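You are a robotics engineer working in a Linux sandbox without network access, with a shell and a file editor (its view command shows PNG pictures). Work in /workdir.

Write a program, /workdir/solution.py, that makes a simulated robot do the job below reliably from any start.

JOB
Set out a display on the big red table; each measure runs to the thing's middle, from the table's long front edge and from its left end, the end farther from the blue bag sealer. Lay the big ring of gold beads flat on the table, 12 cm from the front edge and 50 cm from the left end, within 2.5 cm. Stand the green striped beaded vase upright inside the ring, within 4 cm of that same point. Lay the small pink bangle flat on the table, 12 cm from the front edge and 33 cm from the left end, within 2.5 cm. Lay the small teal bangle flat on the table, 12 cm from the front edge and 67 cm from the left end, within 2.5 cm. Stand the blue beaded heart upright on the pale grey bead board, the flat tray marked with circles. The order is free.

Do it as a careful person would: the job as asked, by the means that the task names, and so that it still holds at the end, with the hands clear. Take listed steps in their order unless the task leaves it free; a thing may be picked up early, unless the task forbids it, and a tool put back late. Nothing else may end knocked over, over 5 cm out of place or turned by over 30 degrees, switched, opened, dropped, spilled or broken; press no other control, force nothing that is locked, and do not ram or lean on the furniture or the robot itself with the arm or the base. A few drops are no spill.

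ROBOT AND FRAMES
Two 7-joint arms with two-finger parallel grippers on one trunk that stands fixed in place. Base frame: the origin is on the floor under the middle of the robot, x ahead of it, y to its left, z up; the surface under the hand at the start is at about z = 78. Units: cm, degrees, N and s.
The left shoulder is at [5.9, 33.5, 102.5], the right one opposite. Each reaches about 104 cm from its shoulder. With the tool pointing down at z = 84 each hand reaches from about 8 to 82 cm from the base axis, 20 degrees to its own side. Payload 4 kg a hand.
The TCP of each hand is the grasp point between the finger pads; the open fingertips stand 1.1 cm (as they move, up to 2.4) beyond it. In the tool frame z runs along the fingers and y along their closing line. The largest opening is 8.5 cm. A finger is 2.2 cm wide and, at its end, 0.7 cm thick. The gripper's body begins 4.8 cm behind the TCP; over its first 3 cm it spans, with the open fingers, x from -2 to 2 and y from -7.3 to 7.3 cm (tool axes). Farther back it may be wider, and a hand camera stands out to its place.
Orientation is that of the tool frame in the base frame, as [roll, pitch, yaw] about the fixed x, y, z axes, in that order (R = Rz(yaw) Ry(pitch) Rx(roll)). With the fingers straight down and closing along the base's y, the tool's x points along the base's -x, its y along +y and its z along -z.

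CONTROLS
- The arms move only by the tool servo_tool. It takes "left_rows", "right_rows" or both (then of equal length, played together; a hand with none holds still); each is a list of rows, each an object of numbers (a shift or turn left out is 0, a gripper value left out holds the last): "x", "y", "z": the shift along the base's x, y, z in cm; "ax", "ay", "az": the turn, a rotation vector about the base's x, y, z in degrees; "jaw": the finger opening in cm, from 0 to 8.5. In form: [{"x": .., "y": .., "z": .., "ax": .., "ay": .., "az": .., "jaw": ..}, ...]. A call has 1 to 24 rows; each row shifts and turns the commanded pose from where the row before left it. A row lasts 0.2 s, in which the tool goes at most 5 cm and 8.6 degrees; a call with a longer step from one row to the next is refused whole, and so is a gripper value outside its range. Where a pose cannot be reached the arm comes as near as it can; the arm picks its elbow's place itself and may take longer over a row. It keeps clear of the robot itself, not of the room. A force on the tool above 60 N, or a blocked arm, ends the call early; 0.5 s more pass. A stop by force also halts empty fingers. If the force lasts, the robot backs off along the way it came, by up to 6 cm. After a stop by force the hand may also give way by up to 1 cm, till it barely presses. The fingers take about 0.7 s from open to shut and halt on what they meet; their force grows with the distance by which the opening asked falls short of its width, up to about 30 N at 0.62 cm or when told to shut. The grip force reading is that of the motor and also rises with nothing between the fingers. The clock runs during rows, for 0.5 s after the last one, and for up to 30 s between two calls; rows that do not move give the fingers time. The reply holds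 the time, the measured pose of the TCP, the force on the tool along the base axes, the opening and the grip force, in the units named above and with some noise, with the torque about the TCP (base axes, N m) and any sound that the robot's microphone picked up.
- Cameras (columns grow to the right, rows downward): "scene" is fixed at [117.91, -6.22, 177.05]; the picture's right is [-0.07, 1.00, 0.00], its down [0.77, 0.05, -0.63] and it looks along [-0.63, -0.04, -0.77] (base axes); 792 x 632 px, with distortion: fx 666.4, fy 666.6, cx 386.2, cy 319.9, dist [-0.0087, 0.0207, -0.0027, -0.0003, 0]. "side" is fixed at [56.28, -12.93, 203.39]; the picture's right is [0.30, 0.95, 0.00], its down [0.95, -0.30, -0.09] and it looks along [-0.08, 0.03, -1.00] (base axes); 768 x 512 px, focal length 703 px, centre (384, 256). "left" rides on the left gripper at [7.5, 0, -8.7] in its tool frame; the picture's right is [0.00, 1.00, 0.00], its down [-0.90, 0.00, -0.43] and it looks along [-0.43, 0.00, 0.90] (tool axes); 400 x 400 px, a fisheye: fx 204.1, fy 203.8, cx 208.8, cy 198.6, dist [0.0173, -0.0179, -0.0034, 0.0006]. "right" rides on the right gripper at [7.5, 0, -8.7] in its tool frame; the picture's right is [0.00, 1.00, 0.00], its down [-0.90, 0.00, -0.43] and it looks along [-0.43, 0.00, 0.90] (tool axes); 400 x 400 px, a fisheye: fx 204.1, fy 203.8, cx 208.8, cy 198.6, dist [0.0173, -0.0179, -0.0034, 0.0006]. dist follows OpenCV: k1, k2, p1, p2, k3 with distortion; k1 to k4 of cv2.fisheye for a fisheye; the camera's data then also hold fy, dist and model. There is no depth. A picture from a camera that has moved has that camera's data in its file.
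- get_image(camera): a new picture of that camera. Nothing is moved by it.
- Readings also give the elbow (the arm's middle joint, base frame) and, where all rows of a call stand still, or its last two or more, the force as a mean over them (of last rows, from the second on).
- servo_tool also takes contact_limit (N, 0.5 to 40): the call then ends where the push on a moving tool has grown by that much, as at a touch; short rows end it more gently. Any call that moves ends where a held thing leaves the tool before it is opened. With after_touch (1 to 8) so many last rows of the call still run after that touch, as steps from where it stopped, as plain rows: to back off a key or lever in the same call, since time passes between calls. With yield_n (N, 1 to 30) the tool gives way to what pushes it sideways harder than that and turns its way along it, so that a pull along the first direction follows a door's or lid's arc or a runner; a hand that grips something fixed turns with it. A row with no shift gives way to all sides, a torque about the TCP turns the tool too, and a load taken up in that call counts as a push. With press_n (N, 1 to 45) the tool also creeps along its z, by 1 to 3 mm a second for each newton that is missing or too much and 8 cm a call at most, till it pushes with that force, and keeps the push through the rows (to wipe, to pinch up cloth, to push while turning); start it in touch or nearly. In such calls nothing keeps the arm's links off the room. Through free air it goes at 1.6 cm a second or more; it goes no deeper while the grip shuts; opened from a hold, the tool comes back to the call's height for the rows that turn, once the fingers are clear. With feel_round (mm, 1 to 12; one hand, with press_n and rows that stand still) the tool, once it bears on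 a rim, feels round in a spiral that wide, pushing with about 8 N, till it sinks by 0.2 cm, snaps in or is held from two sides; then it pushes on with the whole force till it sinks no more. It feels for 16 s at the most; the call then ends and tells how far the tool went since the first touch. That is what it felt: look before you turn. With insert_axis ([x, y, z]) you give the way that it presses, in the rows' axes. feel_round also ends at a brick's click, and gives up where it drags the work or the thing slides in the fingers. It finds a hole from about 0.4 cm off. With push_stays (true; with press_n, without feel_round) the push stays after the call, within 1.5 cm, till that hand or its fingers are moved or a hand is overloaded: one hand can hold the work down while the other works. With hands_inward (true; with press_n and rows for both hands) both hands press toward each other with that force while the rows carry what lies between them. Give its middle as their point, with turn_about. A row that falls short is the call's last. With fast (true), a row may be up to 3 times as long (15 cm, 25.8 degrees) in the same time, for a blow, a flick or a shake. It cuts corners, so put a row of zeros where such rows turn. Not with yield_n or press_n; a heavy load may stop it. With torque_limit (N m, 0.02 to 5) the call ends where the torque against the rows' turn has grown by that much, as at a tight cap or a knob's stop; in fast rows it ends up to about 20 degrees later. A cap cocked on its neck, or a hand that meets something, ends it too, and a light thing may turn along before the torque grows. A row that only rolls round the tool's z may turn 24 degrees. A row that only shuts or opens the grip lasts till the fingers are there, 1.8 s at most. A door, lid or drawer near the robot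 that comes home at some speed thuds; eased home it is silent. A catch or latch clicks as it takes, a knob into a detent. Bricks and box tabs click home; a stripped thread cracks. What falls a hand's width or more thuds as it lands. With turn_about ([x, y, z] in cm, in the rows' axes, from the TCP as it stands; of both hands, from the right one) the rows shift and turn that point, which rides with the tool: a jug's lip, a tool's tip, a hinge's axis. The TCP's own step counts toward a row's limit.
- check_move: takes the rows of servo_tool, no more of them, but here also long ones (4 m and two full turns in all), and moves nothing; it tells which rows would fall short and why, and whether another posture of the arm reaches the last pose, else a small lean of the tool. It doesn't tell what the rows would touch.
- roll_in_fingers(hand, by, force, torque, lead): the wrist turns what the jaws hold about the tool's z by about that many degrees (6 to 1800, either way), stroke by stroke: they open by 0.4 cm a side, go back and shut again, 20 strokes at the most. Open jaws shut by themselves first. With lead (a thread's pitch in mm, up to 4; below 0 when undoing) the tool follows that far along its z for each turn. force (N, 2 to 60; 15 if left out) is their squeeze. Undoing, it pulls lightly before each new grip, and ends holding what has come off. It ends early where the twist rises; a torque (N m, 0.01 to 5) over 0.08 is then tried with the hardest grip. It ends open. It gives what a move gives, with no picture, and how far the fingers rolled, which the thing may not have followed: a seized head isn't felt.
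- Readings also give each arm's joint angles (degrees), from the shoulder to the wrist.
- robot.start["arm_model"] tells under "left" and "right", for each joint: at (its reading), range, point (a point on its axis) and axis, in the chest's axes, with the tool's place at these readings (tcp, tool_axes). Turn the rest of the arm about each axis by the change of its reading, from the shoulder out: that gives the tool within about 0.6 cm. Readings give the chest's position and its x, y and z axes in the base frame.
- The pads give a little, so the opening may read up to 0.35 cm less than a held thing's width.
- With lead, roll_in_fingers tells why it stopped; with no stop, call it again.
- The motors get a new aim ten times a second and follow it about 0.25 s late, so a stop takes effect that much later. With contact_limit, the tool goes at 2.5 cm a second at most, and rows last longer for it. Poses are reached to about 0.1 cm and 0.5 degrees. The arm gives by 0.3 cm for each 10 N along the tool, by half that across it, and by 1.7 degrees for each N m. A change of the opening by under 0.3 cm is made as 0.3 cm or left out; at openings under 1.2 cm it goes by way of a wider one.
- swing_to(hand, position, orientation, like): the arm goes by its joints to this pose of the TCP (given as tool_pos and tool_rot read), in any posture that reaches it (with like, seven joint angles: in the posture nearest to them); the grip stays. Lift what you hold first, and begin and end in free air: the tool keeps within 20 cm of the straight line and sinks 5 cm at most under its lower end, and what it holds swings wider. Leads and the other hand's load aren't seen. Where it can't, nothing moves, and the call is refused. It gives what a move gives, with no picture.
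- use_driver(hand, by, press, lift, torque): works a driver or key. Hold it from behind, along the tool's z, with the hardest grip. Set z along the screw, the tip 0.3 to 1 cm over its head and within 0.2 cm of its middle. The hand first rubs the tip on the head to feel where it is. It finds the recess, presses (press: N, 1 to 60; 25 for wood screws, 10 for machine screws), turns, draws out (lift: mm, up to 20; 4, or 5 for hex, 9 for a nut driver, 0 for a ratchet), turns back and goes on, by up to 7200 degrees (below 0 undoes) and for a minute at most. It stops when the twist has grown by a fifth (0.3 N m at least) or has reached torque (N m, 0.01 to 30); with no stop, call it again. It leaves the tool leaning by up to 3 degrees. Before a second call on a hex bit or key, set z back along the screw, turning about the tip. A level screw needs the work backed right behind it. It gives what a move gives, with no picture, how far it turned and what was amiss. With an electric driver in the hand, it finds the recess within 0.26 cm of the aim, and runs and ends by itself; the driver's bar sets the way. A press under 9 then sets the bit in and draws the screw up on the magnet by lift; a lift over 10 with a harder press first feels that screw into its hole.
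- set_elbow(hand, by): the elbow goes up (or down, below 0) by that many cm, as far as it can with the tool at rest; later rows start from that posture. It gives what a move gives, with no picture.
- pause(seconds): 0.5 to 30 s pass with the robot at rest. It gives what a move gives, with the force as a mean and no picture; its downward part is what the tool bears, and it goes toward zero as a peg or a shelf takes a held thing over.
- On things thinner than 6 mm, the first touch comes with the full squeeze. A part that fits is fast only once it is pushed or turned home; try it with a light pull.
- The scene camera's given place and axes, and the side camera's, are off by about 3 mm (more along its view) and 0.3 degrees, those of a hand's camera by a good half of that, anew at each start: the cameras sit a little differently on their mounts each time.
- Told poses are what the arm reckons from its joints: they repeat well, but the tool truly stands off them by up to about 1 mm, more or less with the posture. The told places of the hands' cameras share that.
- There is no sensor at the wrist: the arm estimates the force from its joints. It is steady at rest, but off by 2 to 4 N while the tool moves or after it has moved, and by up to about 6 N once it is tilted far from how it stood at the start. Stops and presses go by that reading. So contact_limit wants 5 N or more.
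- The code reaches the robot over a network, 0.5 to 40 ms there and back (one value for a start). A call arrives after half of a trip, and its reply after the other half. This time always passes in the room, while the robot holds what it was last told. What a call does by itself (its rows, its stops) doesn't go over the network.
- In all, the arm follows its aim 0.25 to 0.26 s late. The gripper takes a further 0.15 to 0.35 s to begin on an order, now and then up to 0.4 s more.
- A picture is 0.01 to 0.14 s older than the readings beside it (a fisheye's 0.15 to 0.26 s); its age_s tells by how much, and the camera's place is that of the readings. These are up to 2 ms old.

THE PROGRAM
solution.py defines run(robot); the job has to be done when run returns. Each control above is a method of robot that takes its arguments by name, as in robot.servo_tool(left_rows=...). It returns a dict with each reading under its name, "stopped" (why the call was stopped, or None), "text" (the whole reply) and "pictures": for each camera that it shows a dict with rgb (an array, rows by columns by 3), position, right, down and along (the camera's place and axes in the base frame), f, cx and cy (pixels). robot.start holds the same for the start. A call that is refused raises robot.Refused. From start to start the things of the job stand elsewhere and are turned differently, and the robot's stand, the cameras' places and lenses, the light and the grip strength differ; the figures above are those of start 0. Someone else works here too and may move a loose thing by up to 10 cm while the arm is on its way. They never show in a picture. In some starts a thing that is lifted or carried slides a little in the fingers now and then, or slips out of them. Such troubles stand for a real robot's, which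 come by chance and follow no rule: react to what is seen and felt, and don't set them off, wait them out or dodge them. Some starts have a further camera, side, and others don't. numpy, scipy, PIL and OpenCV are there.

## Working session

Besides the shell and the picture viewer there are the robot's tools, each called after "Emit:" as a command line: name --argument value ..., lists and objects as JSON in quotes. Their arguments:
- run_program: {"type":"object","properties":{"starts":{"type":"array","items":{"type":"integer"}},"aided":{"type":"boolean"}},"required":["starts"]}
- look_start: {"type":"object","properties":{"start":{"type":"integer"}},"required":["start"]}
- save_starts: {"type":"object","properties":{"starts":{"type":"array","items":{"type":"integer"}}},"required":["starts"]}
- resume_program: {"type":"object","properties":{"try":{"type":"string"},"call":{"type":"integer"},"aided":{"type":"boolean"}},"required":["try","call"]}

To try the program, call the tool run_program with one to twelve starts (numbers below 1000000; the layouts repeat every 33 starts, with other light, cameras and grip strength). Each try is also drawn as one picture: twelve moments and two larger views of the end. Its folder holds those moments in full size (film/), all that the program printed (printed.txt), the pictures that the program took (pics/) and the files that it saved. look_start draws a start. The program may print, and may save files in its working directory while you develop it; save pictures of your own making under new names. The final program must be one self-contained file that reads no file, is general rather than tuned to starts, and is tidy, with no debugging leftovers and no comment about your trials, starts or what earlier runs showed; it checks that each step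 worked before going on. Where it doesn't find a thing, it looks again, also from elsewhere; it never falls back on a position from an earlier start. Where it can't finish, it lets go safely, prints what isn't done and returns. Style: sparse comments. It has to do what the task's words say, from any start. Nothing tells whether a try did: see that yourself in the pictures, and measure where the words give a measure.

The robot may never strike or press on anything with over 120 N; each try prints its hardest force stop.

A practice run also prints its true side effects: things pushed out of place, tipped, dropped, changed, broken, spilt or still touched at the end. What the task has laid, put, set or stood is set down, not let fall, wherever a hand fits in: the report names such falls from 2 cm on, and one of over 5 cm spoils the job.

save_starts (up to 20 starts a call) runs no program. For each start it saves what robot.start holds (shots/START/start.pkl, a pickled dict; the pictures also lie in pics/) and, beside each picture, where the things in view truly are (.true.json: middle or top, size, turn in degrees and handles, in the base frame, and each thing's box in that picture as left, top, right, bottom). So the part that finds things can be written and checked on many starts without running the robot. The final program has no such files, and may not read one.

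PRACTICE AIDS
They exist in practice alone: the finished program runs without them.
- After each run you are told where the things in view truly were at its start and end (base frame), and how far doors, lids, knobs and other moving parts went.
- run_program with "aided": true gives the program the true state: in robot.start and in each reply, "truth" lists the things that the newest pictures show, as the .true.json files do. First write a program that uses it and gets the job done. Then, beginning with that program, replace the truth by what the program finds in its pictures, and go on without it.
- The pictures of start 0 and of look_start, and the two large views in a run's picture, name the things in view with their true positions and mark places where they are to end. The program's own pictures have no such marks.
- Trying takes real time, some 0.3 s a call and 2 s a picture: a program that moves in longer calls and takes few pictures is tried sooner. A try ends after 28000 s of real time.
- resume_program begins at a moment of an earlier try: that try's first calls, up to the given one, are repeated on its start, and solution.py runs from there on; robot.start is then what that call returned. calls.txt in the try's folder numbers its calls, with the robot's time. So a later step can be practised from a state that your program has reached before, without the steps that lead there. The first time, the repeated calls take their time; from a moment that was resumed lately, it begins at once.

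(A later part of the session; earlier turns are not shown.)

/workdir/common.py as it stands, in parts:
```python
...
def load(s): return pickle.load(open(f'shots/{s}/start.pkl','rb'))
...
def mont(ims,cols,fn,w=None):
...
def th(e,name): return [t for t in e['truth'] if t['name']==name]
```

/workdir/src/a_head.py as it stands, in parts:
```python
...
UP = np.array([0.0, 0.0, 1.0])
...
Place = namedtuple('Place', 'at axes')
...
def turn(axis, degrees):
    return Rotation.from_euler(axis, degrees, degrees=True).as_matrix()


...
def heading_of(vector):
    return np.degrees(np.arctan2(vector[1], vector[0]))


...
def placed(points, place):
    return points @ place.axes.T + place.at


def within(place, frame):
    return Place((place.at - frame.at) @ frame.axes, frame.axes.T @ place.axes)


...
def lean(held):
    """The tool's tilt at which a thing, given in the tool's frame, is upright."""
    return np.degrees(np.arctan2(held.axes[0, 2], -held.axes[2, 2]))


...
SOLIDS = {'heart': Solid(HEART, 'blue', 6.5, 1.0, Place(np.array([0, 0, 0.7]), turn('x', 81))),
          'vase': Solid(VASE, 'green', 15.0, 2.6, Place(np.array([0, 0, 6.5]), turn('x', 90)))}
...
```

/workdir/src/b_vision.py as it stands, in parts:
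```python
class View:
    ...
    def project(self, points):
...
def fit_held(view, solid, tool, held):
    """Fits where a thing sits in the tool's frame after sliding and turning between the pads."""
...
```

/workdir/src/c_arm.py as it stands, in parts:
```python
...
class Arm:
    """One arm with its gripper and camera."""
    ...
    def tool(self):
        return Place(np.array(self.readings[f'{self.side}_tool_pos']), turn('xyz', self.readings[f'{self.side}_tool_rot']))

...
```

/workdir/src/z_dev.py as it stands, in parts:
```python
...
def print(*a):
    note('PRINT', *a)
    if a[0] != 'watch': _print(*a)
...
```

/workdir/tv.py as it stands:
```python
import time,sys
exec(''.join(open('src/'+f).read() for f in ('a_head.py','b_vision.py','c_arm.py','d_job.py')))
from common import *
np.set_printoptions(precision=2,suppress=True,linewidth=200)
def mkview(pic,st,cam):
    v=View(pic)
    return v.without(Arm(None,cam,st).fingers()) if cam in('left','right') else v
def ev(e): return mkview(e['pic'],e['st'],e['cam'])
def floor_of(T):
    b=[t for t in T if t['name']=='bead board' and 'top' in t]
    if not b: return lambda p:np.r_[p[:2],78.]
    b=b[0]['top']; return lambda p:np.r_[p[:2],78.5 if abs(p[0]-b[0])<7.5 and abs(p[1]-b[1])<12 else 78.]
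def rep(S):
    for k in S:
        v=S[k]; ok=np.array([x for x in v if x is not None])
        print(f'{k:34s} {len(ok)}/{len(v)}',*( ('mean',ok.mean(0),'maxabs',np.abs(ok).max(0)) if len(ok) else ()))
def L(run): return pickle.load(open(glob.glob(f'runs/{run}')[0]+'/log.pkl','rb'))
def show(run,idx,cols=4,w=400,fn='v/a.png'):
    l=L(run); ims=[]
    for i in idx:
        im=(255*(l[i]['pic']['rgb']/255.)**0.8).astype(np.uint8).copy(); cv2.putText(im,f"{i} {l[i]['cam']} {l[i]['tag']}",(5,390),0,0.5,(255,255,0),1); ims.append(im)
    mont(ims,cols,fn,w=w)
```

Emit:
run_program --starts '[54,61,63,64,65,66,67,68,69,70,71,72]' --aided true

```text
start 54: the program ran to its end; ended at 290 s after 187 calls; force stops 0; side effects: none; picture: runs/014_start54/film.png
truly, at the start (base frame, cm): bead ring middle [46.1, -10.9, 79.0], turned -87.0 degrees; threading table front edge top [47.5, -9.0, 78.0], turned -90.0 degrees; striped beaded vase middle [53.8, -57.2, 93.4], turned 22.0 degrees; bead bangle middle [69.9, 0.0, 79.1], turned -90.0 degrees; bead bangle middle [70.4, -10.0, 79.1], turned -90.0 degrees; beaded heart middle [45.2, 44.9, 83.4], turned -86.0 degrees; bead board top [69.9, -5.0, 78.5], turned -90.0 degrees; beaded duck middle [62.8, 21.5, 81.7], turned -110.0 degrees; jar lid middle [66.9, -28.5, 87.4], turned -90.0 degrees; thread spool middle [66.9, 14.0, 80.2], turned -90.0 degrees; bead cup middle [66.9, 30.0, 81.8], turned -90.0 degrees; screw-top jar middle [66.9, -28.5, 82.9], turned -90.0 degrees; bag sealer time dial middle [67.1, -38.5, 83.2], turned to 0.0 degrees (shut 0.0, open 180.0); beaded pen pot middle [71.9, -22.0, 82.3], turned -90.0 degrees; bead cup middle [68.9, 39.0, 81.8], turned -90.0 degrees
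truly, at the end (base frame, cm): bead ring middle [47.5, 6.1, 79.0], turned -74.0 degrees; threading table front edge top [47.5, -9.0, 78.0], turned -90.0 degrees; striped beaded vase middle [47.1, 6.2, 93.4], turned 92.0 degrees; bead bangle middle [47.1, 22.7, 78.6], turned -61.0 degrees; bead bangle middle [47.2, -11.2, 78.6], turned -103.0 degrees; beaded heart middle [70.1, -5.0, 83.9], turned 150.0 degrees; bead board top [69.9, -5.0, 78.5], turned -90.0 degrees; jar lid middle [66.9, -28.5, 87.4], turned -90.0 degrees; bag sealer time dial middle [67.1, -38.5, 83.2], turned to 0.0 degrees (shut 0.0, open 180.0); screw-top jar middle [66.9, -28.5, 82.9], turned -90.0 degrees; beaded duck middle [62.8, 21.5, 81.7], turned -110.0 degrees; bead cup middle [66.9, 30.0, 81.8], turned -90.0 degrees
truly, parts that move: bag sealer time dial turns from 0 (shut) to 180 (open) degrees: 0 at the start, 0 to 0 on the way, 0 at the end; bead gauge power switch turns from -28 (shut) to 28 (open) degrees: -28 at the start, -28 to -28 on the way, -28 at the end; counting scale tare button slides from 0 (shut) to 2 (open) mm: -0 at the start, -0 to -0 on the way, -0 at the end; bead spinner power switch turns from -28 (shut) to 28 (open) degrees: -28 at the start, -28 to -28 on the way, -28 at the end; bag sealer power switch turns from -28 (shut) to 28 (open) degrees: -28 at the start, -28 to -28 on the way, -28 at the end; bag sealer arm turns from -13 (shut) to 0 (open) degrees: -13 at the start, -13 to -13 on the way, -13 at the end
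The display is set out.

start 61: the program ran to its end; ended at 323 s after 204 calls; force stops 0; side effects: none; picture: runs/014_start61/film.png
truly, at the start (base frame, cm): bead ring middle [47.7, -24.0, 79.0], turned 92.0 degrees; threading table front edge top [52.5, -14.0, 78.0], turned -90.0 degrees; striped beaded vase middle [60.1, -58.8, 93.4], turned 68.0 degrees; bead bangle middle [76.1, -5.0, 79.1], turned -90.0 degrees; bead bangle middle [76.6, -15.0, 79.1], turned -90.0 degrees; beaded heart middle [44.0, 39.0, 83.4], turned -85.0 degrees; bead board top [76.1, -10.0, 78.5], turned -90.0 degrees; jar lid middle [73.1, -33.5, 87.4], turned -90.0 degrees; screw-top jar middle [73.1, -33.5, 82.9], turned -90.0 degrees
truly, at the end (base frame, cm): bead ring middle [52.0, 1.4, 79.0], turned 117.0 degrees; threading table front edge top [52.5, -14.0, 78.0], turned -90.0 degrees; striped beaded vase middle [51.9, 1.9, 93.4], turned 131.0 degrees; bead bangle middle [52.0, 18.5, 78.6], turned -91.0 degrees; bead bangle middle [51.7, -15.5, 78.6], turned -114.0 degrees; beaded heart middle [75.6, -9.8, 83.9], turned -30.0 degrees; bead board top [76.1, -10.0, 78.5], turned -90.0 degrees; jar lid middle [73.1, -33.5, 87.4], turned -90.0 degrees
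truly, parts that move: bag sealer time dial turns from 0 (shut) to 180 (open) degrees: 0 at the start, 0 to 0 on the way, 0 at the end; bag sealer power switch turns from -28 (shut) to 28 (open) degrees: -28 at the start, -28 to -28 on the way, -28 at the end; bead gauge power switch turns from -28 (shut) to 28 (open) degrees: -28 at the start, -28 to -28 on the way, -28 at the end; counting scale tare button slides from 0 (shut) to 2 (open) mm: -0 at the start, -0 to -0 on the way, -0 at the end; bag sealer arm turns from -13 (shut) to 0 (open) degrees: -13 at the start, -13 to -13 on the way, -13 at the end
The display is set out.

start 63: the program ran to its end; ended at 284 s after 184 calls; force stops 0; side effects: none; picture: runs/014_start63/film.png
truly, at the start (base frame, cm): bead ring middle [46.9, -22.3, 79.0], turned 36.0 degrees; threading table front edge top [52.5, -9.0, 78.0], turned -90.0 degrees; striped beaded vase middle [46.0, -49.8, 93.4], turned 74.0 degrees; bead bangle middle [76.9, 0.0, 79.1], turned -90.0 degrees; bead bangle middle [77.4, -10.0, 79.1], turned -90.0 degrees; beaded heart middle [53.4, 35.8, 83.4], turned -21.0 degrees; bead board top [76.9, -5.0, 78.5], turned -90.0 degrees; jar lid middle [73.9, -28.5, 87.4], turned -90.0 degrees; screw-top jar middle [73.9, -28.5, 82.9], turned -90.0 degrees
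truly, at the end (base frame, cm): bead ring middle [52.1, 5.9, 79.0], turned 40.0 degrees; threading table front edge top [52.5, -9.0, 78.0], turned -90.0 degrees; striped beaded vase middle [51.8, 5.8, 93.4], turned 136.0 degrees; bead bangle middle [52.0, 23.2, 78.6], turned -32.0 degrees; bead bangle middle [52.2, -11.1, 78.6], turned -86.0 degrees; beaded heart middle [76.4, -4.9, 83.9], turned -31.0 degrees; bead board top [76.9, -5.0, 78.5], turned -90.0 degrees; jar lid middle [73.9, -28.5, 87.4], turned -90.0 degrees
truly, parts that move: bag sealer time dial turns from 0 (shut) to 180 (open) degrees: 0 at the start, 0 to 0 on the way, 0 at the end; bag sealer power switch turns from -28 (shut) to 28 (open) degrees: -28 at the start, -28 to -28 on the way, -28 at the end; bag sealer arm turns from -13 (shut) to 0 (open) degrees: -13 at the start, -13 to -13 on the way, -13 at the end; counting scale tare button slides from 0 (shut) to 2 (open) mm: -0 at the start, -0 to -0 on the way, -0 at the end; bead spinner power switch turns from -28 (shut) to 28 (open) degrees: -28 at the start, -28 to -28 on the way, -28 at the end
The display is set out.

start 64: the program ran to its end; ended at 300 s after 186 calls; force stops 0; side effects: none; picture: runs/014_start64/film.png
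truly, at the start (base frame, cm): bead ring middle [48.2, -7.8, 79.0], turned 3.0 degrees; threading table front edge top [47.5, -9.0, 78.0], turned -90.0 degrees; striped beaded vase middle [53.8, -61.2, 93.4], turned -48.0 degrees; bead bangle middle [78.2, 0.0, 79.1], turned -90.0 degrees; bead bangle middle [78.7, -10.0, 79.1], turned -90.0 degrees; beaded heart middle [54.1, 46.5, 83.4], turned 174.0 degrees; bead board top [78.2, -5.0, 78.5], turned -90.0 degrees; beaded duck middle [71.1, 21.6, 81.7], turned -110.0 degrees; jar lid middle [75.2, -28.5, 87.4], turned -90.0 degrees; bag sealer time dial middle [67.1, -38.5, 83.2], turned to 0.0 degrees (shut 0.0, open 180.0); screw-top jar middle [75.2, -28.5, 82.9], turned -90.0 degrees; thread spool middle [75.2, 14.0, 80.2], turned -90.0 degrees; bead cup middle [75.2, 30.0, 81.8], turned -90.0 degrees
truly, at the end (base frame, cm): bead ring middle [47.3, 6.0, 79.0], turned 14.0 degrees; threading table front edge top [47.5, -9.0, 78.0], turned -90.0 degrees; striped beaded vase middle [47.3, 5.2, 93.4], turned 25.0 degrees; bead bangle middle [47.5, 22.7, 78.6], turned -66.0 degrees; bead bangle middle [47.2, -11.4, 78.6], turned -122.0 degrees; beaded heart middle [77.8, -4.3, 83.9], turned 152.0 degrees; bead board top [78.2, -5.0, 78.5], turned -90.0 degrees; bag sealer time dial middle [67.1, -38.5, 83.2], turned to 0.0 degrees (shut 0.0, open 180.0); jar lid middle [75.2, -28.5, 87.4], turned -90.0 degrees
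truly, parts that move: bag sealer time dial turns from 0 (shut) to 180 (open) degrees: 0 at the start, 0 to 0 on the way, 0 at the end; bead gauge power switch turns from -28 (shut) to 28 (open) degrees: -28 at the start, -28 to -28 on the way, -28 at the end; bead spinner power switch turns from -28 (shut) to 28 (open) degrees: -28 at the start, -28 to -28 on the way, -28 at the end; counting scale tare button slides from 0 (shut) to 2 (open) mm: -0 at the start, -0 to -0 on the way, -0 at the end; bag sealer power switch turns from -28 (shut) to 28 (open) degrees: -28 at the start, -28 to -28 on the way, -28 at the end; bag sealer arm turns from -13 (shut) to 0 (open) degrees: -13 at the start, -13 to -13 on the way, -13 at the end
The display is set out.

start 65: the program ran to its end; ended at 284 s after 185 calls; force stops 0; side effects: none; picture: runs/014_start65/film.png
truly, at the start (base frame, cm): bead ring middle [55.2, -13.9, 79.0], turned 42.0 degrees; threading table front edge top [52.5, -9.0, 78.0], turned -90.0 degrees; striped beaded vase middle [45.7, -41.6, 93.4], turned -179.0 degrees; bead bangle middle [75.9, 0.0, 79.1], turned -90.0 degrees; bead bangle middle [76.4, -10.0, 79.1], turned -90.0 degrees; beaded heart middle [51.8, 42.5, 83.4], turned 155.0 degrees; bead board top [75.9, -5.0, 78.5], turned -90.0 degrees; jar lid middle [72.9, -28.5, 87.4], turned -90.0 degrees; beaded duck middle [68.8, 21.5, 81.7], turned -110.0 degrees; screw-top jar middle [72.9, -28.5, 82.9], turned -90.0 degrees; thread spool middle [72.9, 14.0, 80.2], turned -90.0 degrees; bag sealer time dial middle [72.1, -38.5, 83.2], turned to 0.0 degrees (shut 0.0, open 180.0); beaded pen pot middle [77.9, -22.0, 82.3], turned -90.0 degrees; bead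 cup middle [72.9, 30.0, 81.8], turned -90.0 degrees
truly, at the end (base frame, cm): bead ring middle [52.3, 5.9, 79.0], turned 61.0 degrees; threading table front edge top [52.5, -9.0, 78.0], turned -90.0 degrees; striped beaded vase middle [52.4, 6.1, 93.4], turned -119.0 degrees; bead bangle middle [52.1, 23.0, 78.6], turned -69.0 degrees; bead bangle middle [52.1, -10.8, 78.6], turned -89.0 degrees; beaded heart middle [75.7, -4.9, 83.9], turned 152.0 degrees; bead board top [75.9, -5.0, 78.5], turned -90.0 degrees; jar lid middle [72.9, -28.5, 87.4], turned -90.0 degrees
truly, parts that move: bag sealer time dial turns from 0 (shut) to 180 (open) degrees: 0 at the start, 0 to 0 on the way, 0 at the end; counting scale tare button slides from 0 (shut) to 2 (open) mm: -0 at the start, -0 to -0 on the way, -0 at the end; bag sealer power switch turns from -28 (shut) to 28 (open) degrees: -28 at the start, -28 to -28 on the way, -28 at the end
it found no way there; nothing moved
The display is set out.

start 66: the program ran to its end; ended at 286 s after 193 calls; force stops 0; side effects: none; picture: runs/014_start66/film.png
truly, at the start (base frame, cm): bead ring middle [44.6, -12.8, 79.0], turned -168.0 degrees; threading table front edge top [47.5, -9.0, 78.0], turned -90.0 degrees; striped beaded vase middle [52.4, -35.6, 93.4], turned -55.0 degrees; bead bangle middle [69.8, 0.0, 79.1], turned -90.0 degrees; bead bangle middle [70.3, -10.0, 79.1], turned -90.0 degrees; beaded heart middle [37.9, 33.9, 83.4], turned -90.0 degrees; bead board top [69.8, -5.0, 78.5], turned -90.0 degrees; jar lid middle [66.8, -28.5, 87.4], turned -90.0 degrees; beaded duck middle [62.7, 21.5, 81.7], turned -110.0 degrees; screw-top jar middle [66.8, -28.5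, 82.9], turned -90.0 degrees; thread spool middle [66.8, 14.0, 80.2], turned -90.0 degrees; bead cup middle [66.8, 30.0, 81.8], turned -90.0 degrees; bag sealer time dial middle [67.1, -38.5, 83.2], turned to 0.0 degrees (shut 0.0, open 180.0); beaded pen pot middle [71.8, -22.0, 82.3], turned -90.0 degrees
truly, at the end (base frame, cm): bead ring middle [47.2, 6.2, 79.0], turned -151.0 degrees; threading table front edge top [47.5, -9.0, 78.0], turned -90.0 degrees; striped beaded vase middle [47.5, 6.3, 93.4], turned -9.0 degrees; bead bangle middle [47.2, 23.0, 78.6], turned -49.0 degrees; bead bangle middle [47.3, -10.8, 78.6], turned -91.0 degrees; beaded heart middle [69.9, -5.0, 83.9], turned -156.0 degrees; bead board top [69.8, -5.0, 78.5], turned -90.0 degrees; jar lid middle [66.8, -28.5, 87.4], turned -90.0 degrees; screw-top jar middle [66.8, -28.5, 82.9], turned -90.0 degrees; bag sealer time dial middle [67.1, -38.5, 83.2], turned to 0.0 degrees (shut 0.0, open 180.0); beaded duck middle [62.7, 21.5, 81.7], turned -110.0 degrees; bead cup middle [66.8, 30.0, 81.8], turned -90.0 degrees
truly, parts that move: bag sealer time dial turns from 0 (shut) to 180 (open) degrees: 0 at the start, 0 to 0 on the way, 0 at the end; counting scale tare button slides from 0 (shut) to 2 (open) mm: -0 at the start, -0 to -0 on the way, -0 at the end; bag sealer power switch turns from -28 (shut) to 28 (open) degrees: -28 at the start, -28 to -28 on the way, -28 at the end; bag sealer arm turns from -13 (shut) to 0 (open) degrees: -13 at the start, -13 to -13 on the way, -13 at the end
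The display is set out.

start 67: the program ran to its end; ended at 307 s after 194 calls; force stops 0; side effects: none; picture: runs/014_start67/film.png
truly, at the start (base frame, cm): bead ring middle [57.3, -18.7, 79.0], turned -4.0 degrees; threading table front edge top [57.5, -9.0, 78.0], turned -90.0 degrees; striped beaded vase middle [53.6, -64.4, 93.4], turned 111.0 degrees; bead bangle middle [81.4, 0.0, 79.1], turned -90.0 degrees; bead bangle middle [81.9, -10.0, 79.1], turned -90.0 degrees; beaded heart middle [60.6, 35.5, 83.4], turned 169.0 degrees; bead board top [81.4, -5.0, 78.5], turned -90.0 degrees
truly, at the end (base frame, cm): bead ring middle [57.3, 6.0, 79.0], turned 18.0 degrees; threading table front edge top [57.5, -9.0, 78.0], turned -90.0 degrees; striped beaded vase middle [57.9, 5.4, 93.4], turned 175.0 degrees; bead bangle middle [57.4, 23.0, 78.6], turned -78.0 degrees; bead bangle middle [56.9, -11.3, 78.6], turned -143.0 degrees; beaded heart middle [80.8, -4.5, 83.9], turned 153.0 degrees; bead board top [81.4, -5.0, 78.5], turned -90.0 degrees
truly, parts that move: bag sealer time dial turns from 0 (shut) to 180 (open) degrees: 0 at the start, 0 to 0 on the way, 0 at the end; bag sealer power switch turns from -28 (shut) to 28 (open) degrees: -28 at the start, -28 to -28 on the way, -28 at the end; counting scale tare button slides from 0 (shut) to 2 (open) mm: -0 at the start, -0 to -0 on the way, -0 at the end; bead spinner power switch turns from -28 (shut) to 28 (open) degrees: -28 at the start, -28 to -28 on the way, -28 at the end; bag sealer arm turns from -13 (shut) to 0 (open) degrees: -13 at the start, -13 to -13 on the way, -13 at the end
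The display is set out.

start 68: the program ran to its end; ended at 295 s after 189 calls; force stops 0; side effects: none; picture: runs/014_start68/film.png
truly, at the start (base frame, cm): bead ring middle [43.0, -13.7, 79.0], turned -74.0 degrees; threading table front edge top [47.5, -9.0, 78.0], turned -90.0 degrees; striped beaded vase middle [53.2, -63.0, 93.4], turned -78.0 degrees; bead bangle middle [71.6, 0.0, 79.1], turned -90.0 degrees; bead bangle middle [72.1, -10.0, 79.1], turned -90.0 degrees; beaded heart middle [48.4, 41.4, 83.4], turned 62.0 degrees; bead board top [71.6, -5.0, 78.5], turned -90.0 degrees; jar lid middle [68.6, -28.5, 87.4], turned -90.0 degrees; screw-top jar middle [68.6, -28.5, 82.9], turned -90.0 degrees; bag sealer time dial middle [67.1, -38.5, 83.2], turned to 0.0 degrees (shut 0.0, open 180.0); beaded pen pot middle [73.6, -22.0, 82.3], turned -90.0 degrees
truly, at the end (base frame, cm): bead ring middle [47.0, 6.5, 79.0], turned -53.0 degrees; threading table front edge top [47.5, -9.0, 78.0], turned -90.0 degrees; striped beaded vase middle [47.4, 6.7, 93.4], turned -10.0 degrees; bead bangle middle [46.9, 23.2, 78.6], turned -72.0 degrees; bead bangle middle [47.5, -10.5, 78.6], turned -92.0 degrees; beaded heart middle [71.1, -5.0, 83.9], turned -30.0 degrees; bead board top [71.7, -5.1, 78.5], turned -90.0 degrees; jar lid middle [68.6, -28.5, 87.4], turned -90.0 degrees; bag sealer time dial middle [67.1, -38.5, 83.2], turned to 0.0 degrees (shut 0.0, open 180.0); screw-top jar middle [68.6, -28.5, 82.9], turned -90.0 degrees; beaded duck middle [64.5, 21.5, 81.7], turned -110.0 degrees; bead cup middle [68.6, 30.0, 81.8], turned -90.0 degrees
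truly, parts that move: bag sealer time dial turns from 0 (shut) to 180 (open) degrees: 0 at the start, 0 to 0 on the way, 0 at the end; counting scale tare button slides from 0 (shut) to 2 (open) mm: -0 at the start, -0 to -0 on the way, -0 at the end; bag sealer power switch turns from -28 (shut) to 28 (open) degrees: -28 at the start, -28 to -28 on the way, -28 at the end; bag sealer arm turns from -13 (shut) to 0 (open) degrees: -13 at the start, -13 to -13 on the way, -13 at the end
The display is set out.

start 69: the program ran to its end; ended at 548 s after 407 calls; force stops 0; side effects: none; picture: runs/014_start69/film.png
truly, at the start (base frame, cm): bead ring middle [57.2, -19.0, 79.0], turned 53.0 degrees; threading table front edge top [52.5, -14.0, 78.0], turned -90.0 degrees; striped beaded vase middle [56.3, -59.7, 93.4], turned 175.0 degrees; bead bangle middle [82.8, -5.0, 79.1], turned -90.0 degrees; bead bangle middle [83.3, -15.0, 79.1], turned -90.0 degrees; beaded heart middle [58.8, 37.2, 83.4], turned 23.0 degrees; bead board top [82.8, -10.0, 78.5], turned -90.0 degrees; beaded duck middle [75.7, 16.6, 81.7], turned -110.0 degrees
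truly, at the end (base frame, cm): bead ring middle [52.4, 1.0, 79.0], turned 76.0 degrees; threading table front edge top [52.5, -14.0, 78.0], turned -90.0 degrees; striped beaded vase middle [53.3, 1.8, 93.4], turned -140.0 degrees; bead bangle middle [51.9, 18.0, 78.6], turned -85.0 degrees; bead bangle middle [51.8, -16.1, 78.6], turned -151.0 degrees; beaded heart middle [82.5, -9.5, 83.9], turned -29.0 degrees; bead board top [82.8, -10.0, 78.5], turned -90.0 degrees
truly, parts that move: bag sealer time dial turns from 0 (shut) to 180 (open) degrees: 0 at the start, 0 to 0 on the way, 0 at the end; bead gauge power switch turns from -28 (shut) to 28 (open) degrees: -28 at the start, -28 to -28 on the way, -28 at the end; bead spinner power switch turns from -28 (shut) to 28 (open) degrees: -28 at the start, -28 to -28 on the way, -28 at the end; counting scale tare button slides from 0 (shut) to 2 (open) mm: -0 at the start, -0 to -0 on the way, -0 at the end; bag sealer power switch turns from -28 (shut) to 28 (open) degrees: -28 at the start, -28 to -28 on the way, -28 at the end; bag sealer arm turns from -13 (shut) to 0 (open) degrees: -13 at the start, -13 to -13 on the way, -13 at the end
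the ring is not to be seen
the right arm finds no clear way
the right arm finds no clear way
the right arm finds no clear way
Not done: lay the gold ring; stand the vase in the ring

start 70: the program ran to its end; ended at 297 s after 190 calls; force stops 0; side effects: none; picture: runs/014_start70/film.png
truly, at the start (base frame, cm): bead ring middle [56.1, -16.0, 79.0], turned -58.0 degrees; threading table front edge top [52.5, -14.0, 78.0], turned -90.0 degrees; striped beaded vase middle [45.9, -51.9, 93.4], turned -5.0 degrees; bead bangle middle [76.6, -5.0, 79.1], turned -90.0 degrees; bead bangle middle [77.1, -15.0, 79.1], turned -90.0 degrees; beaded heart middle [46.9, 36.1, 83.4], turned -123.0 degrees; bead board top [76.6, -10.0, 78.5], turned -90.0 degrees; jar lid middle [73.6, -33.5, 87.4], turned -90.0 degrees
truly, at the end (base frame, cm): bead ring middle [52.2, 1.5, 79.0], turned -43.0 degrees; threading table front edge top [52.5, -14.0, 78.0], turned -90.0 degrees; striped beaded vase middle [52.5, 1.5, 93.4], turned 57.0 degrees; bead bangle middle [52.1, 18.5, 78.6], turned -108.0 degrees; bead bangle middle [52.1, -15.4, 78.6], turned -125.0 degrees; beaded heart middle [76.8, -9.4, 83.9], turned -30.0 degrees; bead board top [76.6, -10.0, 78.5], turned -90.0 degrees; jar lid middle [73.6, -33.5, 87.4], turned -90.0 degrees
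truly, parts that move: bag sealer time dial turns from 0 (shut) to 180 (open) degrees: 0 at the start, 0 to 0 on the way, 0 at the end; counting scale tare button slides from 0 (shut) to 2 (open) mm: -0 at the start, -0 to -0 on the way, -0 at the end; bag sealer power switch turns from -28 (shut) to 28 (open) degrees: -28 at the start, -28 to -28 on the way, -28 at the end; bag sealer arm turns from -13 (shut) to 0 (open) degrees: -13 at the start, -13 to -13 on the way, -13 at the end
The display is set out.

start 71: the program ran to its end; ended at 451 s after 298 calls; force stops 0; side effects: bead board was pushed out of place; bead big red was pushed out of place; bead big green was pushed out of place; picture: runs/014_start71/film.png
truly, at the start (base frame, cm): bead ring middle [44.2, -9.6, 79.0], turned 54.0 degrees; threading table front edge top [47.5, -9.0, 78.0], turned -90.0 degrees; striped beaded vase middle [45.5, -37.6, 93.4], turned -169.0 degrees; bead bangle middle [75.0, 2.0, 79.1], turned -90.0 degrees; bead bangle middle [75.5, -8.0, 79.1], turned -90.0 degrees; beaded heart middle [43.0, 40.0, 83.4], turned -162.0 degrees; bead board top [75.0, -3.0, 78.5], turned -90.0 degrees; jar lid middle [72.0, -26.5, 87.4], turned -90.0 degrees; beaded duck middle [67.9, 23.5, 81.7], turned -110.0 degrees; bead cup middle [72.0, 32.0, 81.8], turned -90.0 degrees; thread spool middle [72.0, 16.0, 80.2], turned -90.0 degrees
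truly, at the end (base frame, cm): bead ring middle [47.0, 5.9, 79.0], turned 67.0 degrees; threading table front edge top [47.5, -9.0, 78.0], turned -90.0 degrees; striped beaded vase middle [47.4, 6.1, 93.4], turned -157.0 degrees; bead bangle middle [47.0, 23.0, 78.6], turned -61.0 degrees; bead bangle middle [46.9, -11.0, 78.6], turned -116.0 degrees; beaded heart middle [81.5, -5.6, 83.9], turned -28.0 degrees; bead board top [82.9, -6.2, 78.5], turned -99.0 degrees; jar lid middle [72.0, -26.5, 87.4], turned -90.0 degrees; bag sealer time dial middle [67.1, -38.5, 83.2], turned to 0.0 degrees (shut 0.0, open 180.0); beaded duck middle [67.9, 23.5, 81.7], turned -110.0 degrees
truly, parts that move: bag sealer time dial turns from 0 (shut) to 180 (open) degrees: 0 at the start, 0 to 0 on the way, 0 at the end; bead gauge power switch turns from -28 (shut) to 28 (open) degrees: -28 at the start, -28 to -28 on the way, -28 at the end; counting scale tare button slides from 0 (shut) to 2 (open) mm: -0 at the start, -0 to -0 on the way, -0 at the end; bead spinner power switch turns from -28 (shut) to 28 (open) degrees: -28 at the start, -28 to -28 on the way, -28 at the end; bag sealer power switch turns from -28 (shut) to 28 (open) degrees: -28 at the start, -28 to -28 on the way, -28 at the end; bag sealer arm turns from -13 (shut) to 0 (open) degrees: -13 at the start, -13 to -13 on the way, -13 at the end
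there is no room to set the heart down
the heart met something before it was down
the board is not to be seen
The display is set out.

start 72: the program ran to its end; ended at 329 s after 205 calls; force stops 0; side effects: none; picture: runs/014_start72/film.png
truly, at the start (base frame, cm): bead ring middle [45.8, -20.5, 79.0], turned 91.0 degrees; threading table front edge top [52.5, -14.0, 78.0], turned -90.0 degrees; striped beaded vase middle [54.7, -39.5, 93.4], turned 31.0 degrees; bead bangle middle [82.9, -5.0, 79.1], turned -90.0 degrees; bead bangle middle [83.4, -15.0, 79.1], turned -90.0 degrees; beaded heart middle [64.3, 28.3, 83.4], turned 175.0 degrees; bead board top [82.9, -10.0, 78.5], turned -90.0 degrees
truly, at the end (base frame, cm): bead ring middle [51.8, 1.6, 79.0], turned 110.0 degrees; threading table front edge top [52.5, -14.0, 78.0], turned -90.0 degrees; striped beaded vase middle [52.3, 1.9, 93.4], turned 84.0 degrees; bead bangle middle [52.3, 18.6, 78.6], turned -74.0 degrees; bead bangle middle [52.2, -15.4, 78.6], turned -150.0 degrees; beaded heart middle [81.2, -9.5, 83.9], turned 158.0 degrees; bead board top [83.0, -10.0, 78.5], turned -90.0 degrees
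truly, parts that move: bag sealer time dial turns from 0 (shut) to 180 (open) degrees: 0 at the start, 0 to 0 on the way, 0 at the end; bead spinner power switch turns from -28 (shut) to 28 (open) degrees: -28 at the start, -28 to -28 on the way, -28 at the end; bead gauge power switch turns from -28 (shut) to 28 (open) degrees: -28 at the start, -28 to -28 on the way, -28 at the end; counting scale tare button slides from 0 (shut) to 2 (open) mm: -0 at the start, -0 to -0 on the way, -0 at the end; bag sealer power switch turns from -28 (shut) to 28 (open) degrees: -28 at the start, -28 to -28 on the way, -28 at the end; bag sealer arm turns from -13 (shut) to 0 (open) degrees: -13 at the start, -13 to -13 on the way, -13 at the end
the vase has gone from under the hand
The display is set out.
```

```bash
cd /workdir && python3 events.py runs/014_start71 | cut -c1-210; grep -n "PLAN heart" runs/014_start71/out.txt | head -2; awk '/PLAN heart/{c++} c==1' runs/014_start71/out.txt | cut -c1-190 | head -50
```

```text
== runs/014_start71
65 175.9 take l beaded heart [43.  40.  83.4] -> [43.  40.  83.9] yaw -162.0 -160.0 tilt 0 21 tcp [42.8 39.9 85.8] [42.9 39.9 88.4] o 4.97 rel [-0.7 -0.   2. ]
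67 185.8 put>follow l beaded heart [58.6 18.5 84. ] -> [74.4 -3.  84. ] yaw 177.0 157.0 tilt 20 23 tcp [58.4 18.6 88.5] [74.2 -2.9 88.9] o 4.88 rel [-0.  -0.   0.4]
67 185.8 put>follow l bead board top [75.  -3.  78.5] -> [82.9 -6.2 78.5] yaw -90.0 -99.0 tilt None None tcp [58.4 18.6 88.5] [74.2 -2.9 88.9] o 4.88 rel [ -8.7 -21.2  -2.6]
67 185.8 put>follow l beaded pen pot [ 77.  -20.   82.3] -> [ 77.  -20.6  82.3] yaw -90.0 -92.0 tilt 0 0 tcp [58.4 18.6 88.5] [74.2 -2.9 88.9] o 4.88 rel [-10.6 -22.5  -3.2]
68 191.3 let_go>put>follow l beaded heart [74.4 -3.  84. ] -> [58.7 18.5 83.9] yaw 157.0 158.0 tilt 23 21 tcp [74.2 -2.9 88.9] [58.4 18.7 88.8] o 4.88 rel [0.  0.  0.1]
69 196.2 let_go>put>follow l beaded heart [58.7 18.5 83.9] -> [43.9 39.7 83.5] yaw 158.0 159.0 tilt 21 2 tcp [58.4 18.7 88.8] [42.8 40.2 88.1] o 4.84 rel [ 1.  -0.1 -0. ]
93 263.6 put>follow l sorting dish [ 90.  -19.5  79. ] -> [ 93.6 -20.9  79. ] yaw -90.0 -104.0 tilt 0 0 tcp [68.7  3.2 88.8] [81.  -5.5 88.8] o 5.36 rel [  4.5 -20.7   3.5]
135:   PLAN heart ('left', array([42.8 , 39.91, 85.86, 18.58, 18.  ])) 0.1s
190:   PLAN heart ('left', array([ 44.24,  39.41,  85.71, 158.38,  38.  ])) 0.5s
   PLAN heart ('left', array([42.8 , 39.91, 85.86, 18.58, 18.  ])) 0.1s
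111 servo l t=163 [42.76 39.88 92.86 18.37 18.  ] o 8.51 F [0.9, 0.7, -0.9] q [-2, 7, 7, 127, 4, 28, -13] take>follow 
112 pic 33 left take>aim
     find heart (array([43.15, 40.03, 78.  ]), '19', 'up')
113 servo l t=164 [42.88 40.03 92.91 18.73 17.8 ] o 8.51 F [0.8, 0.8, -0.3] q [-2, 7, 7, 126, 5, 29, -14] take 
114 servo l t=167 [42.89 39.93 89.31 18.73 17.8 ] o 8.51 F [-1.1, 0.9, -0.9] q [-2, 12, 7, 130, 5, 20, -14] take 
115 pic 34 left take>aim
     find heart (array([43.12, 40.04, 78.  ]), '18', 'up')
116 servo l t=168 [42.84 39.93 89.4  17.34 18.2 ] o 8.51 F [-0.3, 0.2, -0.5] q [-4, 12, 6, 131, 4, 20, -11] take 
117 servo l t=171 [42.81 39.91 85.8  17.77 18.2 ] o 8.51 F [-0.4, 0.4, -1.1] q [-4, 17, 6, 134, 4, 11, -12] take 
118 pic 35 left take>aim
     find heart (array([43.2, 40. , 78. ]), '19', 'up')
119 servo l t=173 [42.8  39.93 85.83 17.83 17.8 ] o 5.36 F [-0.4, 1.0, -0.8] q [-3, 17, 7, 133, 4, 12, -12] take 
120 pic 36 left take
121 servo l t=176 [42.86 39.94 88.42 17.83 17.9 ] o 4.97 F [0.8, 0.1, -1.5] q [-3, 13, 7, 131, 4, 18, -12] take 
123 servo l t=181 [58.4  18.58 88.51 -5.03 18.2 ] o 4.97 F [-0.7, 0.2, -1.8] q [18, 30, 0, 101, 7, 31, -18] put>follow 
124 servo l t=186 [ 74.19  -2.87  88.88 -28.03  17.7 ] o 4.88 F [-2.4, 0.5, 0.6] q [25, 61, -8, 38, 7, 64, -2] put>follow 
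125 pic 37 left put>watch
126 pic 38 right put>watch
     find board (array([83., -6., 78.]), '80', 'up')
PRINT there is no room to set the heart down
128 servo l t=191 [ 58.43  18.66  88.82 -27.17  18.  ] o 4.88 F [-0.1, -0.1, 5.2] q [4, 31, -13, 100, 5, 32, 10] let_go>put>follow 
129 servo l t=196 [ 42.8   40.18  88.09 -26.3   17.4 ] o 4.84 F [-0.4, 0.1, -0.2] q [-46, 19, -30, 126, -6, 25, 50] let_go>put>follow 
130 pic 39 left let_go>put>watch
131 pic 40 right let_go>put>watch
     find board None
     find board None
133 servo l t=198 [ 42.66  40.23  88.31 -25.77  17.9 ] o 4.84 F [-0.5, 0.5, -1.6] q [-47, 19, -30, 127, -7, 24, 51] let_go>put>follow 
134 servo l t=200 [ 42.73  40.19  88.06 -25.78  18.1 ] o 4.84 F [-1.1, 0.9, -0.9] q [-47, 19, -30, 127, -7, 23, 51] let_go>put stopped in row 3 (left hand): the force on the tool changed by 
135 servo l t=201 [ 42.6   40.22  88.26 -26.29  17.6 ] o 4.84 F [-1.1, 0.8, -1.8] q [-47, 19, -31, 126, -7, 25, 51] let_go>put 
PRINT the heart met something before it was down
136 servo l t=202 [ 42.68  40.21  88.06 -26.26  17.7 ] o 4.84 F [-0.1, 0.6, 0.3] q [-47, 19, -30, 126, -7, 24, 51] let_go stopped in row 3 (left hand): the force on the tool changed by as mu
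137 servo l t=203 [ 42.64  40.2   88.06 -26.26  17.7 ] o 5.56 F [-0.6, 0.5, -0.1] q [-47, 19, -30, 126, -7, 24, 51] let_go>release 
138 servo l t=205 [ 42.64  40.2   88.06 -26.26  17.7 ] o 8.51 F [-0.5, 0.6, -0.2] q [-47, 19, -30, 126, -7, 24, 51] let_go>release 
139 servo l t=207 [ 42.62  40.18  95.1  -26.1   17.5 ] o 8.51 F [0.6, 0.3, -0.4] q [-50, 10, -33, 120, -11, 40, 52] let_go>release 
141 servo l t=210 [ 46.06  29.99 118.98  -0.38  10.1 ] o 8.51 F [0.9, 0.4, -0.1] q [-27, 7, -38, 75, 6, 90, -9] survey>follow 
142 pic 41 left survey
143 pic 42 right survey
     find vase (array([ 45.47, -37.33,  78.  ]), '0', 'up')
     find heart (array([43.92, 39.62, 78.  ]), '-22', 'up')
     find board None
     find board (array([82.5, -6. , 78. ]), '80', 'up')
     find ring (array([47.05,  6.12, 78.  ]), '0', 'up')
     find pink (array([47.06, 23.16, 78.  ]), '0', 'up')
     find teal None
     find teal None
144 pic 43 scene survey
145 pic 44 side survey
147 servo r t=215 [ 70.   -10.57  96.29  19.59  28.  ] o 8.51 F [1.0, -2.4, -0.4] q [15, 36, -7, 78, 7, 38, -4] inspect>follow 
148 pic 45 right inspect
```

```bash
cd /workdir && cat > t27.py <<'E'
from tv import *
ims=[]
for run in sys.argv[1:]:
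    l=L(run); i=[k for k,e in enumerate(l) if e['tag'].endswith('put>watch') and 4<e['st'][e['cam']+'_opening']<6][0]
    for e in (l[i-1],l[i],l[i+1]): ims.append((255*(e['pic']['rgb']/255.)**0.55).astype(np.uint8))
    c=th(l[i],'beaded heart')[0]; u=project(l[i+1]['pic'],c['centre']).astype(int); print(run,c)
    ims.append(cv2.resize(np.pad(ims[-1],((60,60),(60,60),(0,0)))[u[1]+20:u[1]+100,u[0]+20:u[0]+100],(400,400),interpolation=cv2.INTER_CUBIC))
mont(ims,4,'v/a.png')
E
python3 t27.py 014_start71 013_start60 008_start46
```

```text
014_start71 {'name': 'beaded heart', 'centre': [74.4, -3.0, 84.0], 'size': [11.8, 5.4, 10.9], 'yaw': 157.0, 'tilt': 23, 'foot_top_z': [76.6, 91.3]}
013_start60 {'name': 'beaded heart', 'centre': [76.5, -10.5, 85.8], 'size': [11.8, 5.4, 10.9], 'yaw': -163.0, 'tilt': 6, 'foot_top_z': [80.0, 91.6]}
008_start46 {'name': 'beaded heart', 'centre': [79.6, -6.8, 86.2], 'size': [11.8, 5.4, 10.9], 'yaw': 150.0, 'tilt': 5, 'foot_top_z': [80.5, 91.9]}
```

View /workdir/v/a.png

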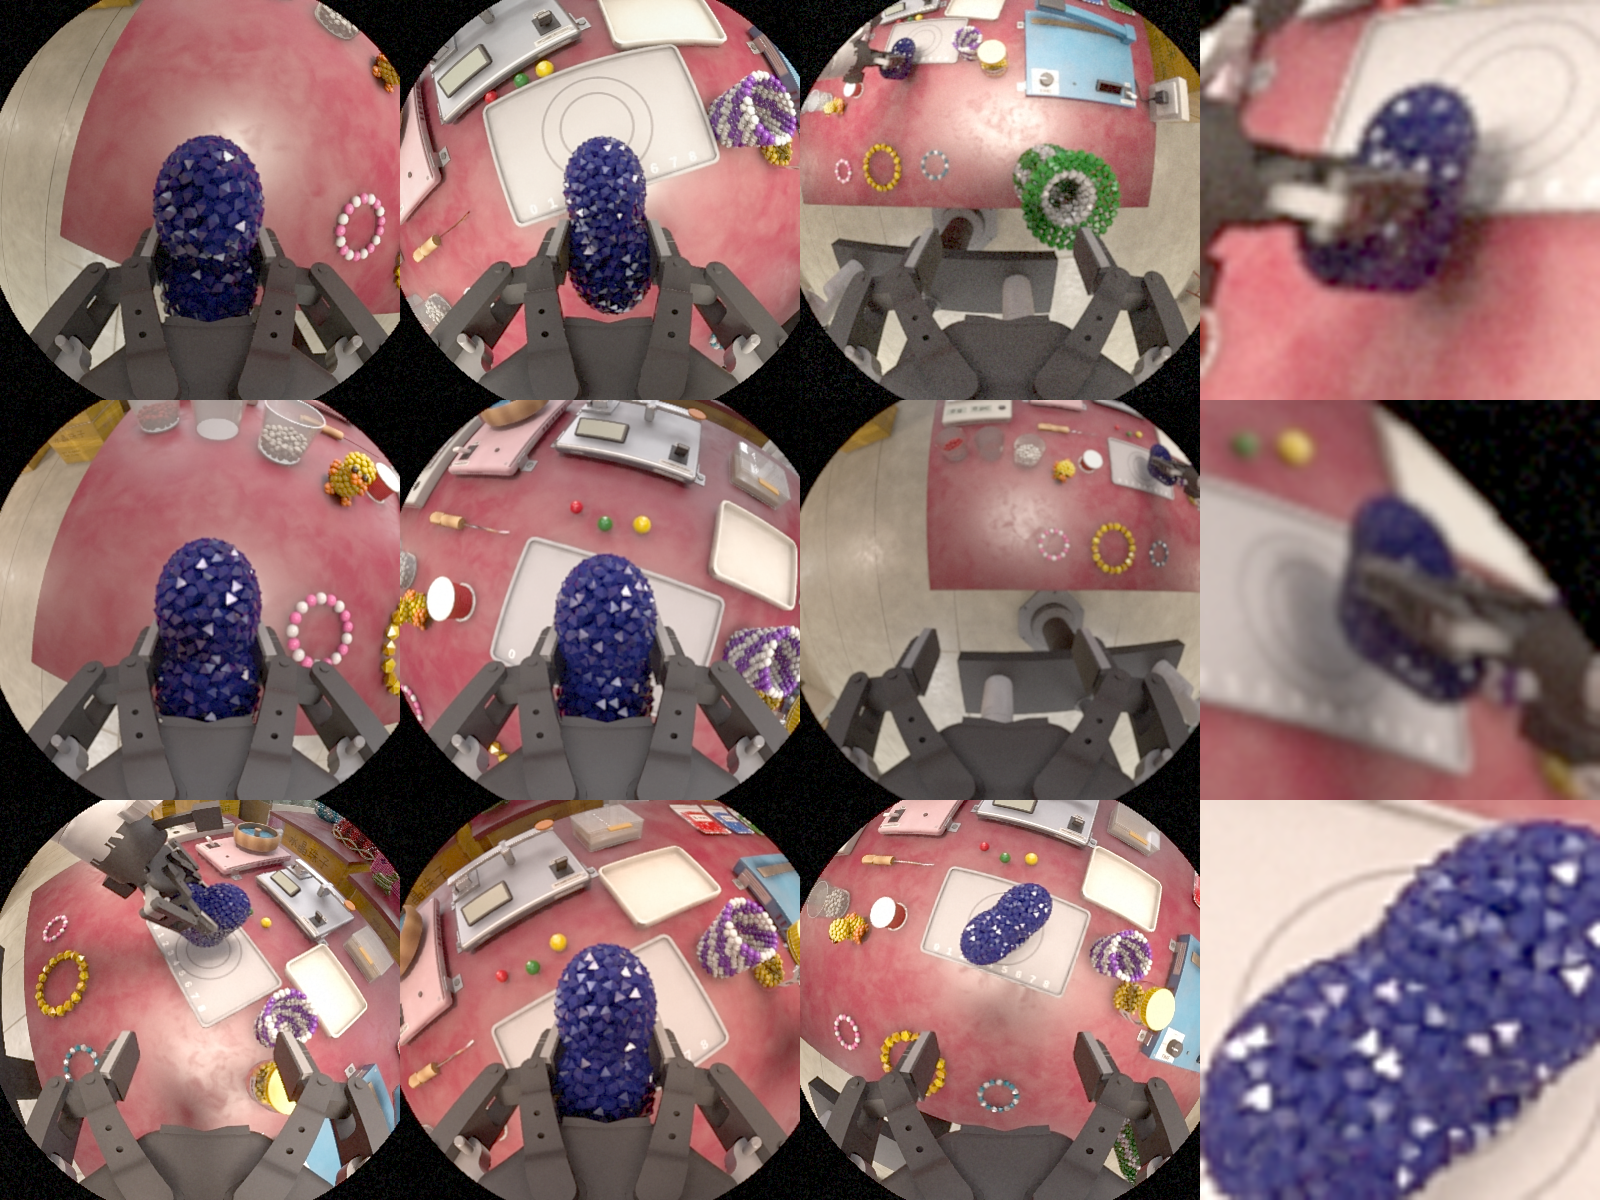

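```bash
cd /workdir && cat > t28.py <<'E'
from tv import *
def cases(pats):
    for d in [d for p in pats.split(',') for d in sorted(glob.glob('runs/'+p+'*'))]:
        l=pickle.load(open(d+'/log.pkl','rb')); g=None
        for i,e in enumerate(l):
            if e['cam'] not in('left','right') or not 4<e['st'][e['cam']+'_opening']<6 or not th(e,'beaded heart'): continue
            if e['tag']=='take': g=e
            elif 'watch' in e['tag'] and g is not None and e['cam']==g['cam']: yield d[5:]+':%d'%i,g,e
if __name__=='__main__':
  C=list(cases('008,013,014')); pickle.dump(C,open('v/held.pkl','wb'))
  for n,g,e in C:
    t0,t1=th(g,'beaded heart')[0],th(e,'beaded heart')[0]
    if t0['tilt']>5: continue
    T0,T1=(Arm(None,x['cam'],x['st']).tool() for x in (g,e))
    yaw=heading_of(T0.axes[:,1])+90
    held=within(Place(np.array(t0['centre'])-(0,0,5.45),turn('z',yaw)),T0); held=Place(held.at*(1,0,1),held.axes)
    a,b=(fit_held(ev(x),SOLIDS['heart'],T,held) for x,T in ((g,T0),(e,T1)))
    mid=lambda p:placed(5.45*UP,p)[::2]
    sh=((np.array(t1['centre'])-T1.at)@T1.axes-(np.array(t0['centre'])-T0.at)@T0.axes)[::2]
    print(n[-10:],'tilt%3.0f'%lean(held),'o %.2f %.2f'%(g['st'][g['cam']+'_opening'],e['st'][g['cam']+'_opening']),'true',t0['tilt'],t1['tilt'],sh,'| then %.1f'%(lean(a)-lean(held)),mid(a)-mid(held),'rel %.1f'%(lean(b)-lean(a)),mid(b)-mid(a))
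E
python3 t28.py
```

```text
start40:38 tilt 24 o 5.35 5.35 true 0 0 [-0.02 -0.04] | then -8.7 [0.25 0.04] rel -1.7 [ 0.07 -0.14]
start41:38 tilt 30 o 5.36 5.36 true 0 0 [ 0.06 -0.  ] | then -13.1 [0.54 0.29] rel -1.3 [ 0.02 -0.01]
start44:38 tilt 26 o 5.36 5.36 true 0 0 [-0.06 -0.03] | then -15.0 [0.78 0.18] rel 8.5 [-0.21 -0.53]
start45:48 tilt 32 o 5.37 5.37 true 0 2 [-0.02 -0.1 ] | then -9.6 [ 0.59 -0.39] rel 3.8 [-0.06 -0.42]
start46:46 tilt 36 o 5.35 5.32 true 0 5 [-0.37 -0.06] | then -4.7 [0.16 0.12] rel -0.1 [-0.31 -0.42]
start47:38 tilt 20 o 5.36 5.36 true 0 0 [ 0.04 -0.09] | then -9.4 [0.44 0.08] rel -3.8 [0.18 0.09]
start48:37 tilt 22 o 5.36 5.36 true 0 0 [ 0.02 -0.08] | then -11.6 [ 0.53 -0.18] rel -2.3 [0.11 0.13]
start50:37 tilt 26 o 5.37 5.37 true 0 0 [-0.01 -0.03] | then -14.3 [0.65 0.03] rel 12.6 [-0.26 -0.95]
start51:37 tilt 30 o 5.36 5.36 true 0 0 [-0.01 -0.04] | then -7.4 [ 0.41 -0.17] rel -3.0 [ 0.13 -0.01]
start52:45 tilt 24 o 5.36 5.36 true 0 0 [ 0.01 -0.09] | then -0.7 [ 0.4  -0.34] rel 0.8 [-0.09 -0.3 ]
start53:37 tilt 34 o 5.36 4.49 true 0 1 [-1.44  2.73] | then -14.6 [0.52 0.62] rel 31.8 [-1.69  0.76]
start53:48 tilt 34 o 5.36 5.36 true 0 0 [ 0.03 -0.02] | then -6.6 [0.35 0.15] rel -3.4 [0.1 0.1]
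start54:91 tilt 38 o 5.37 5.37 true 0 0 [-0.03  0.02] | then -9.8 [0.11 0.64] rel 3.3 [-0.03 -0.02]
tart54:124 tilt 38 o 5.37 5.37 true 0 0 [ 0.01 -0.07] | then -5.2 [0.09 0.45] rel -3.9 [0.04 0.08]
start57:37 tilt 36 o 5.37 5.37 true 0 0 [-0.08 -0.07] | then -6.3 [ 0.16 -0.16] rel 3.1 [ 0.04 -0.42]
start58:37 tilt 30 o 5.34 5.34 true 0 0 [ 0.01 -0.1 ] | then -14.3 [0.46 0.27] rel 0.7 [ 0.03 -0.19]
start59:38 tilt 40 o 5.36 5.36 true 0 0 [0.05 0.03] | then -9.5 [0.3 0.1] rel 4.9 [-0.   -0.51]
start60:37 tilt 32 o 5.36 5.20 true 0 6 [-0.92  0.05] | then -3.2 [ 0.5  -0.41] rel -9.9 [-0.61  0.4 ]
start61:52 tilt 34 o 5.37 5.37 true 0 0 [0.02 0.06] | then -10.4 [ 0.66 -0.09] rel 4.7 [-0.06 -0.52]
start62:37 tilt 24 o 5.35 5.35 true 0 0 [0.03 0.01] | then -14.4 [0.66 0.42] rel 1.9 [-0.01 -0.16]
start54:37 tilt 20 o 5.37 5.37 true 0 0 [ 0.01 -0.04] | then -10.7 [0.35 0.56] rel -5.9 [0.31 0.17]
start61:40 tilt 34 o 5.37 5.37 true 0 0 [ 0.03 -0.  ] | then -8.1 [ 0.61 -0.23] rel -1.1 [ 0.08 -0.19]
start63:37 tilt 30 o 5.36 5.36 true 0 0 [ 0.02 -0.03] | then -2.2 [ 0.28 -0.06] rel -0.2 [ 0.04 -0.11]
start64:37 tilt 32 o 5.36 5.36 true 0 0 [ 0.04 -0.01] | then -6.5 [ 0.44 -0.08] rel -1.5 [ 0.1  -0.06]
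start65:37 tilt 24 o 5.37 5.37 true 0 0 [0.07 0.02] | then -8.1 [ 0.56 -0.24] rel -3.7 [0.14 0.12]
start66:37 tilt 22 o 5.35 5.35 true 0 0 [-0.02 -0.03] | then -7.2 [ 0.37 -0.09] rel -2.8 [0.19 0.1 ]
start67:37 tilt 36 o 5.35 5.35 true 0 0 [-0.01 -0.04] | then -7.1 [0.36 0.07] rel -5.7 [0.15 0.19]
start68:37 tilt 22 o 5.37 5.08 true 0 1 [-0.22  1.09] | then -15.8 [0.96 0.4 ] rel -0.4 [-0.11  0.77]
start69:40 tilt 40 o 5.37 5.37 true 0 0 [ 0.1  -0.09] | then -7.9 [0.08 0.27] rel -0.4 [ 0.09 -0.12]
start70:37 tilt 32 o 5.37 5.37 true 0 0 [0.07 0.05] | then -10.1 [0.46 0.12] rel 4.6 [ 0.04 -0.59]
start71:37 tilt 18 o 5.36 4.88 true 0 23 [-0.71  2.35] | then -7.3 [ 0.44 -0.01] rel 16.5 [-0.84  2.64]
start71:39 tilt 18 o 5.36 4.84 true 0 2 [0.31 2.36] | then -7.3 [ 0.44 -0.01] rel -0.8 [0.28 2.16]
start71:51 tilt 38 o 5.36 5.36 true 0 0 [ 0.03 -0.08] | then -12.4 [0.29 0.25] rel -0.9 [ 0.16 -0.09]
start72:37 tilt 40 o 5.36 4.97 true 0 1 [-1.68  0.76] | then -2.0 [ 0.49 -0.41] rel 6.6 [-1.51 -0.38]
```

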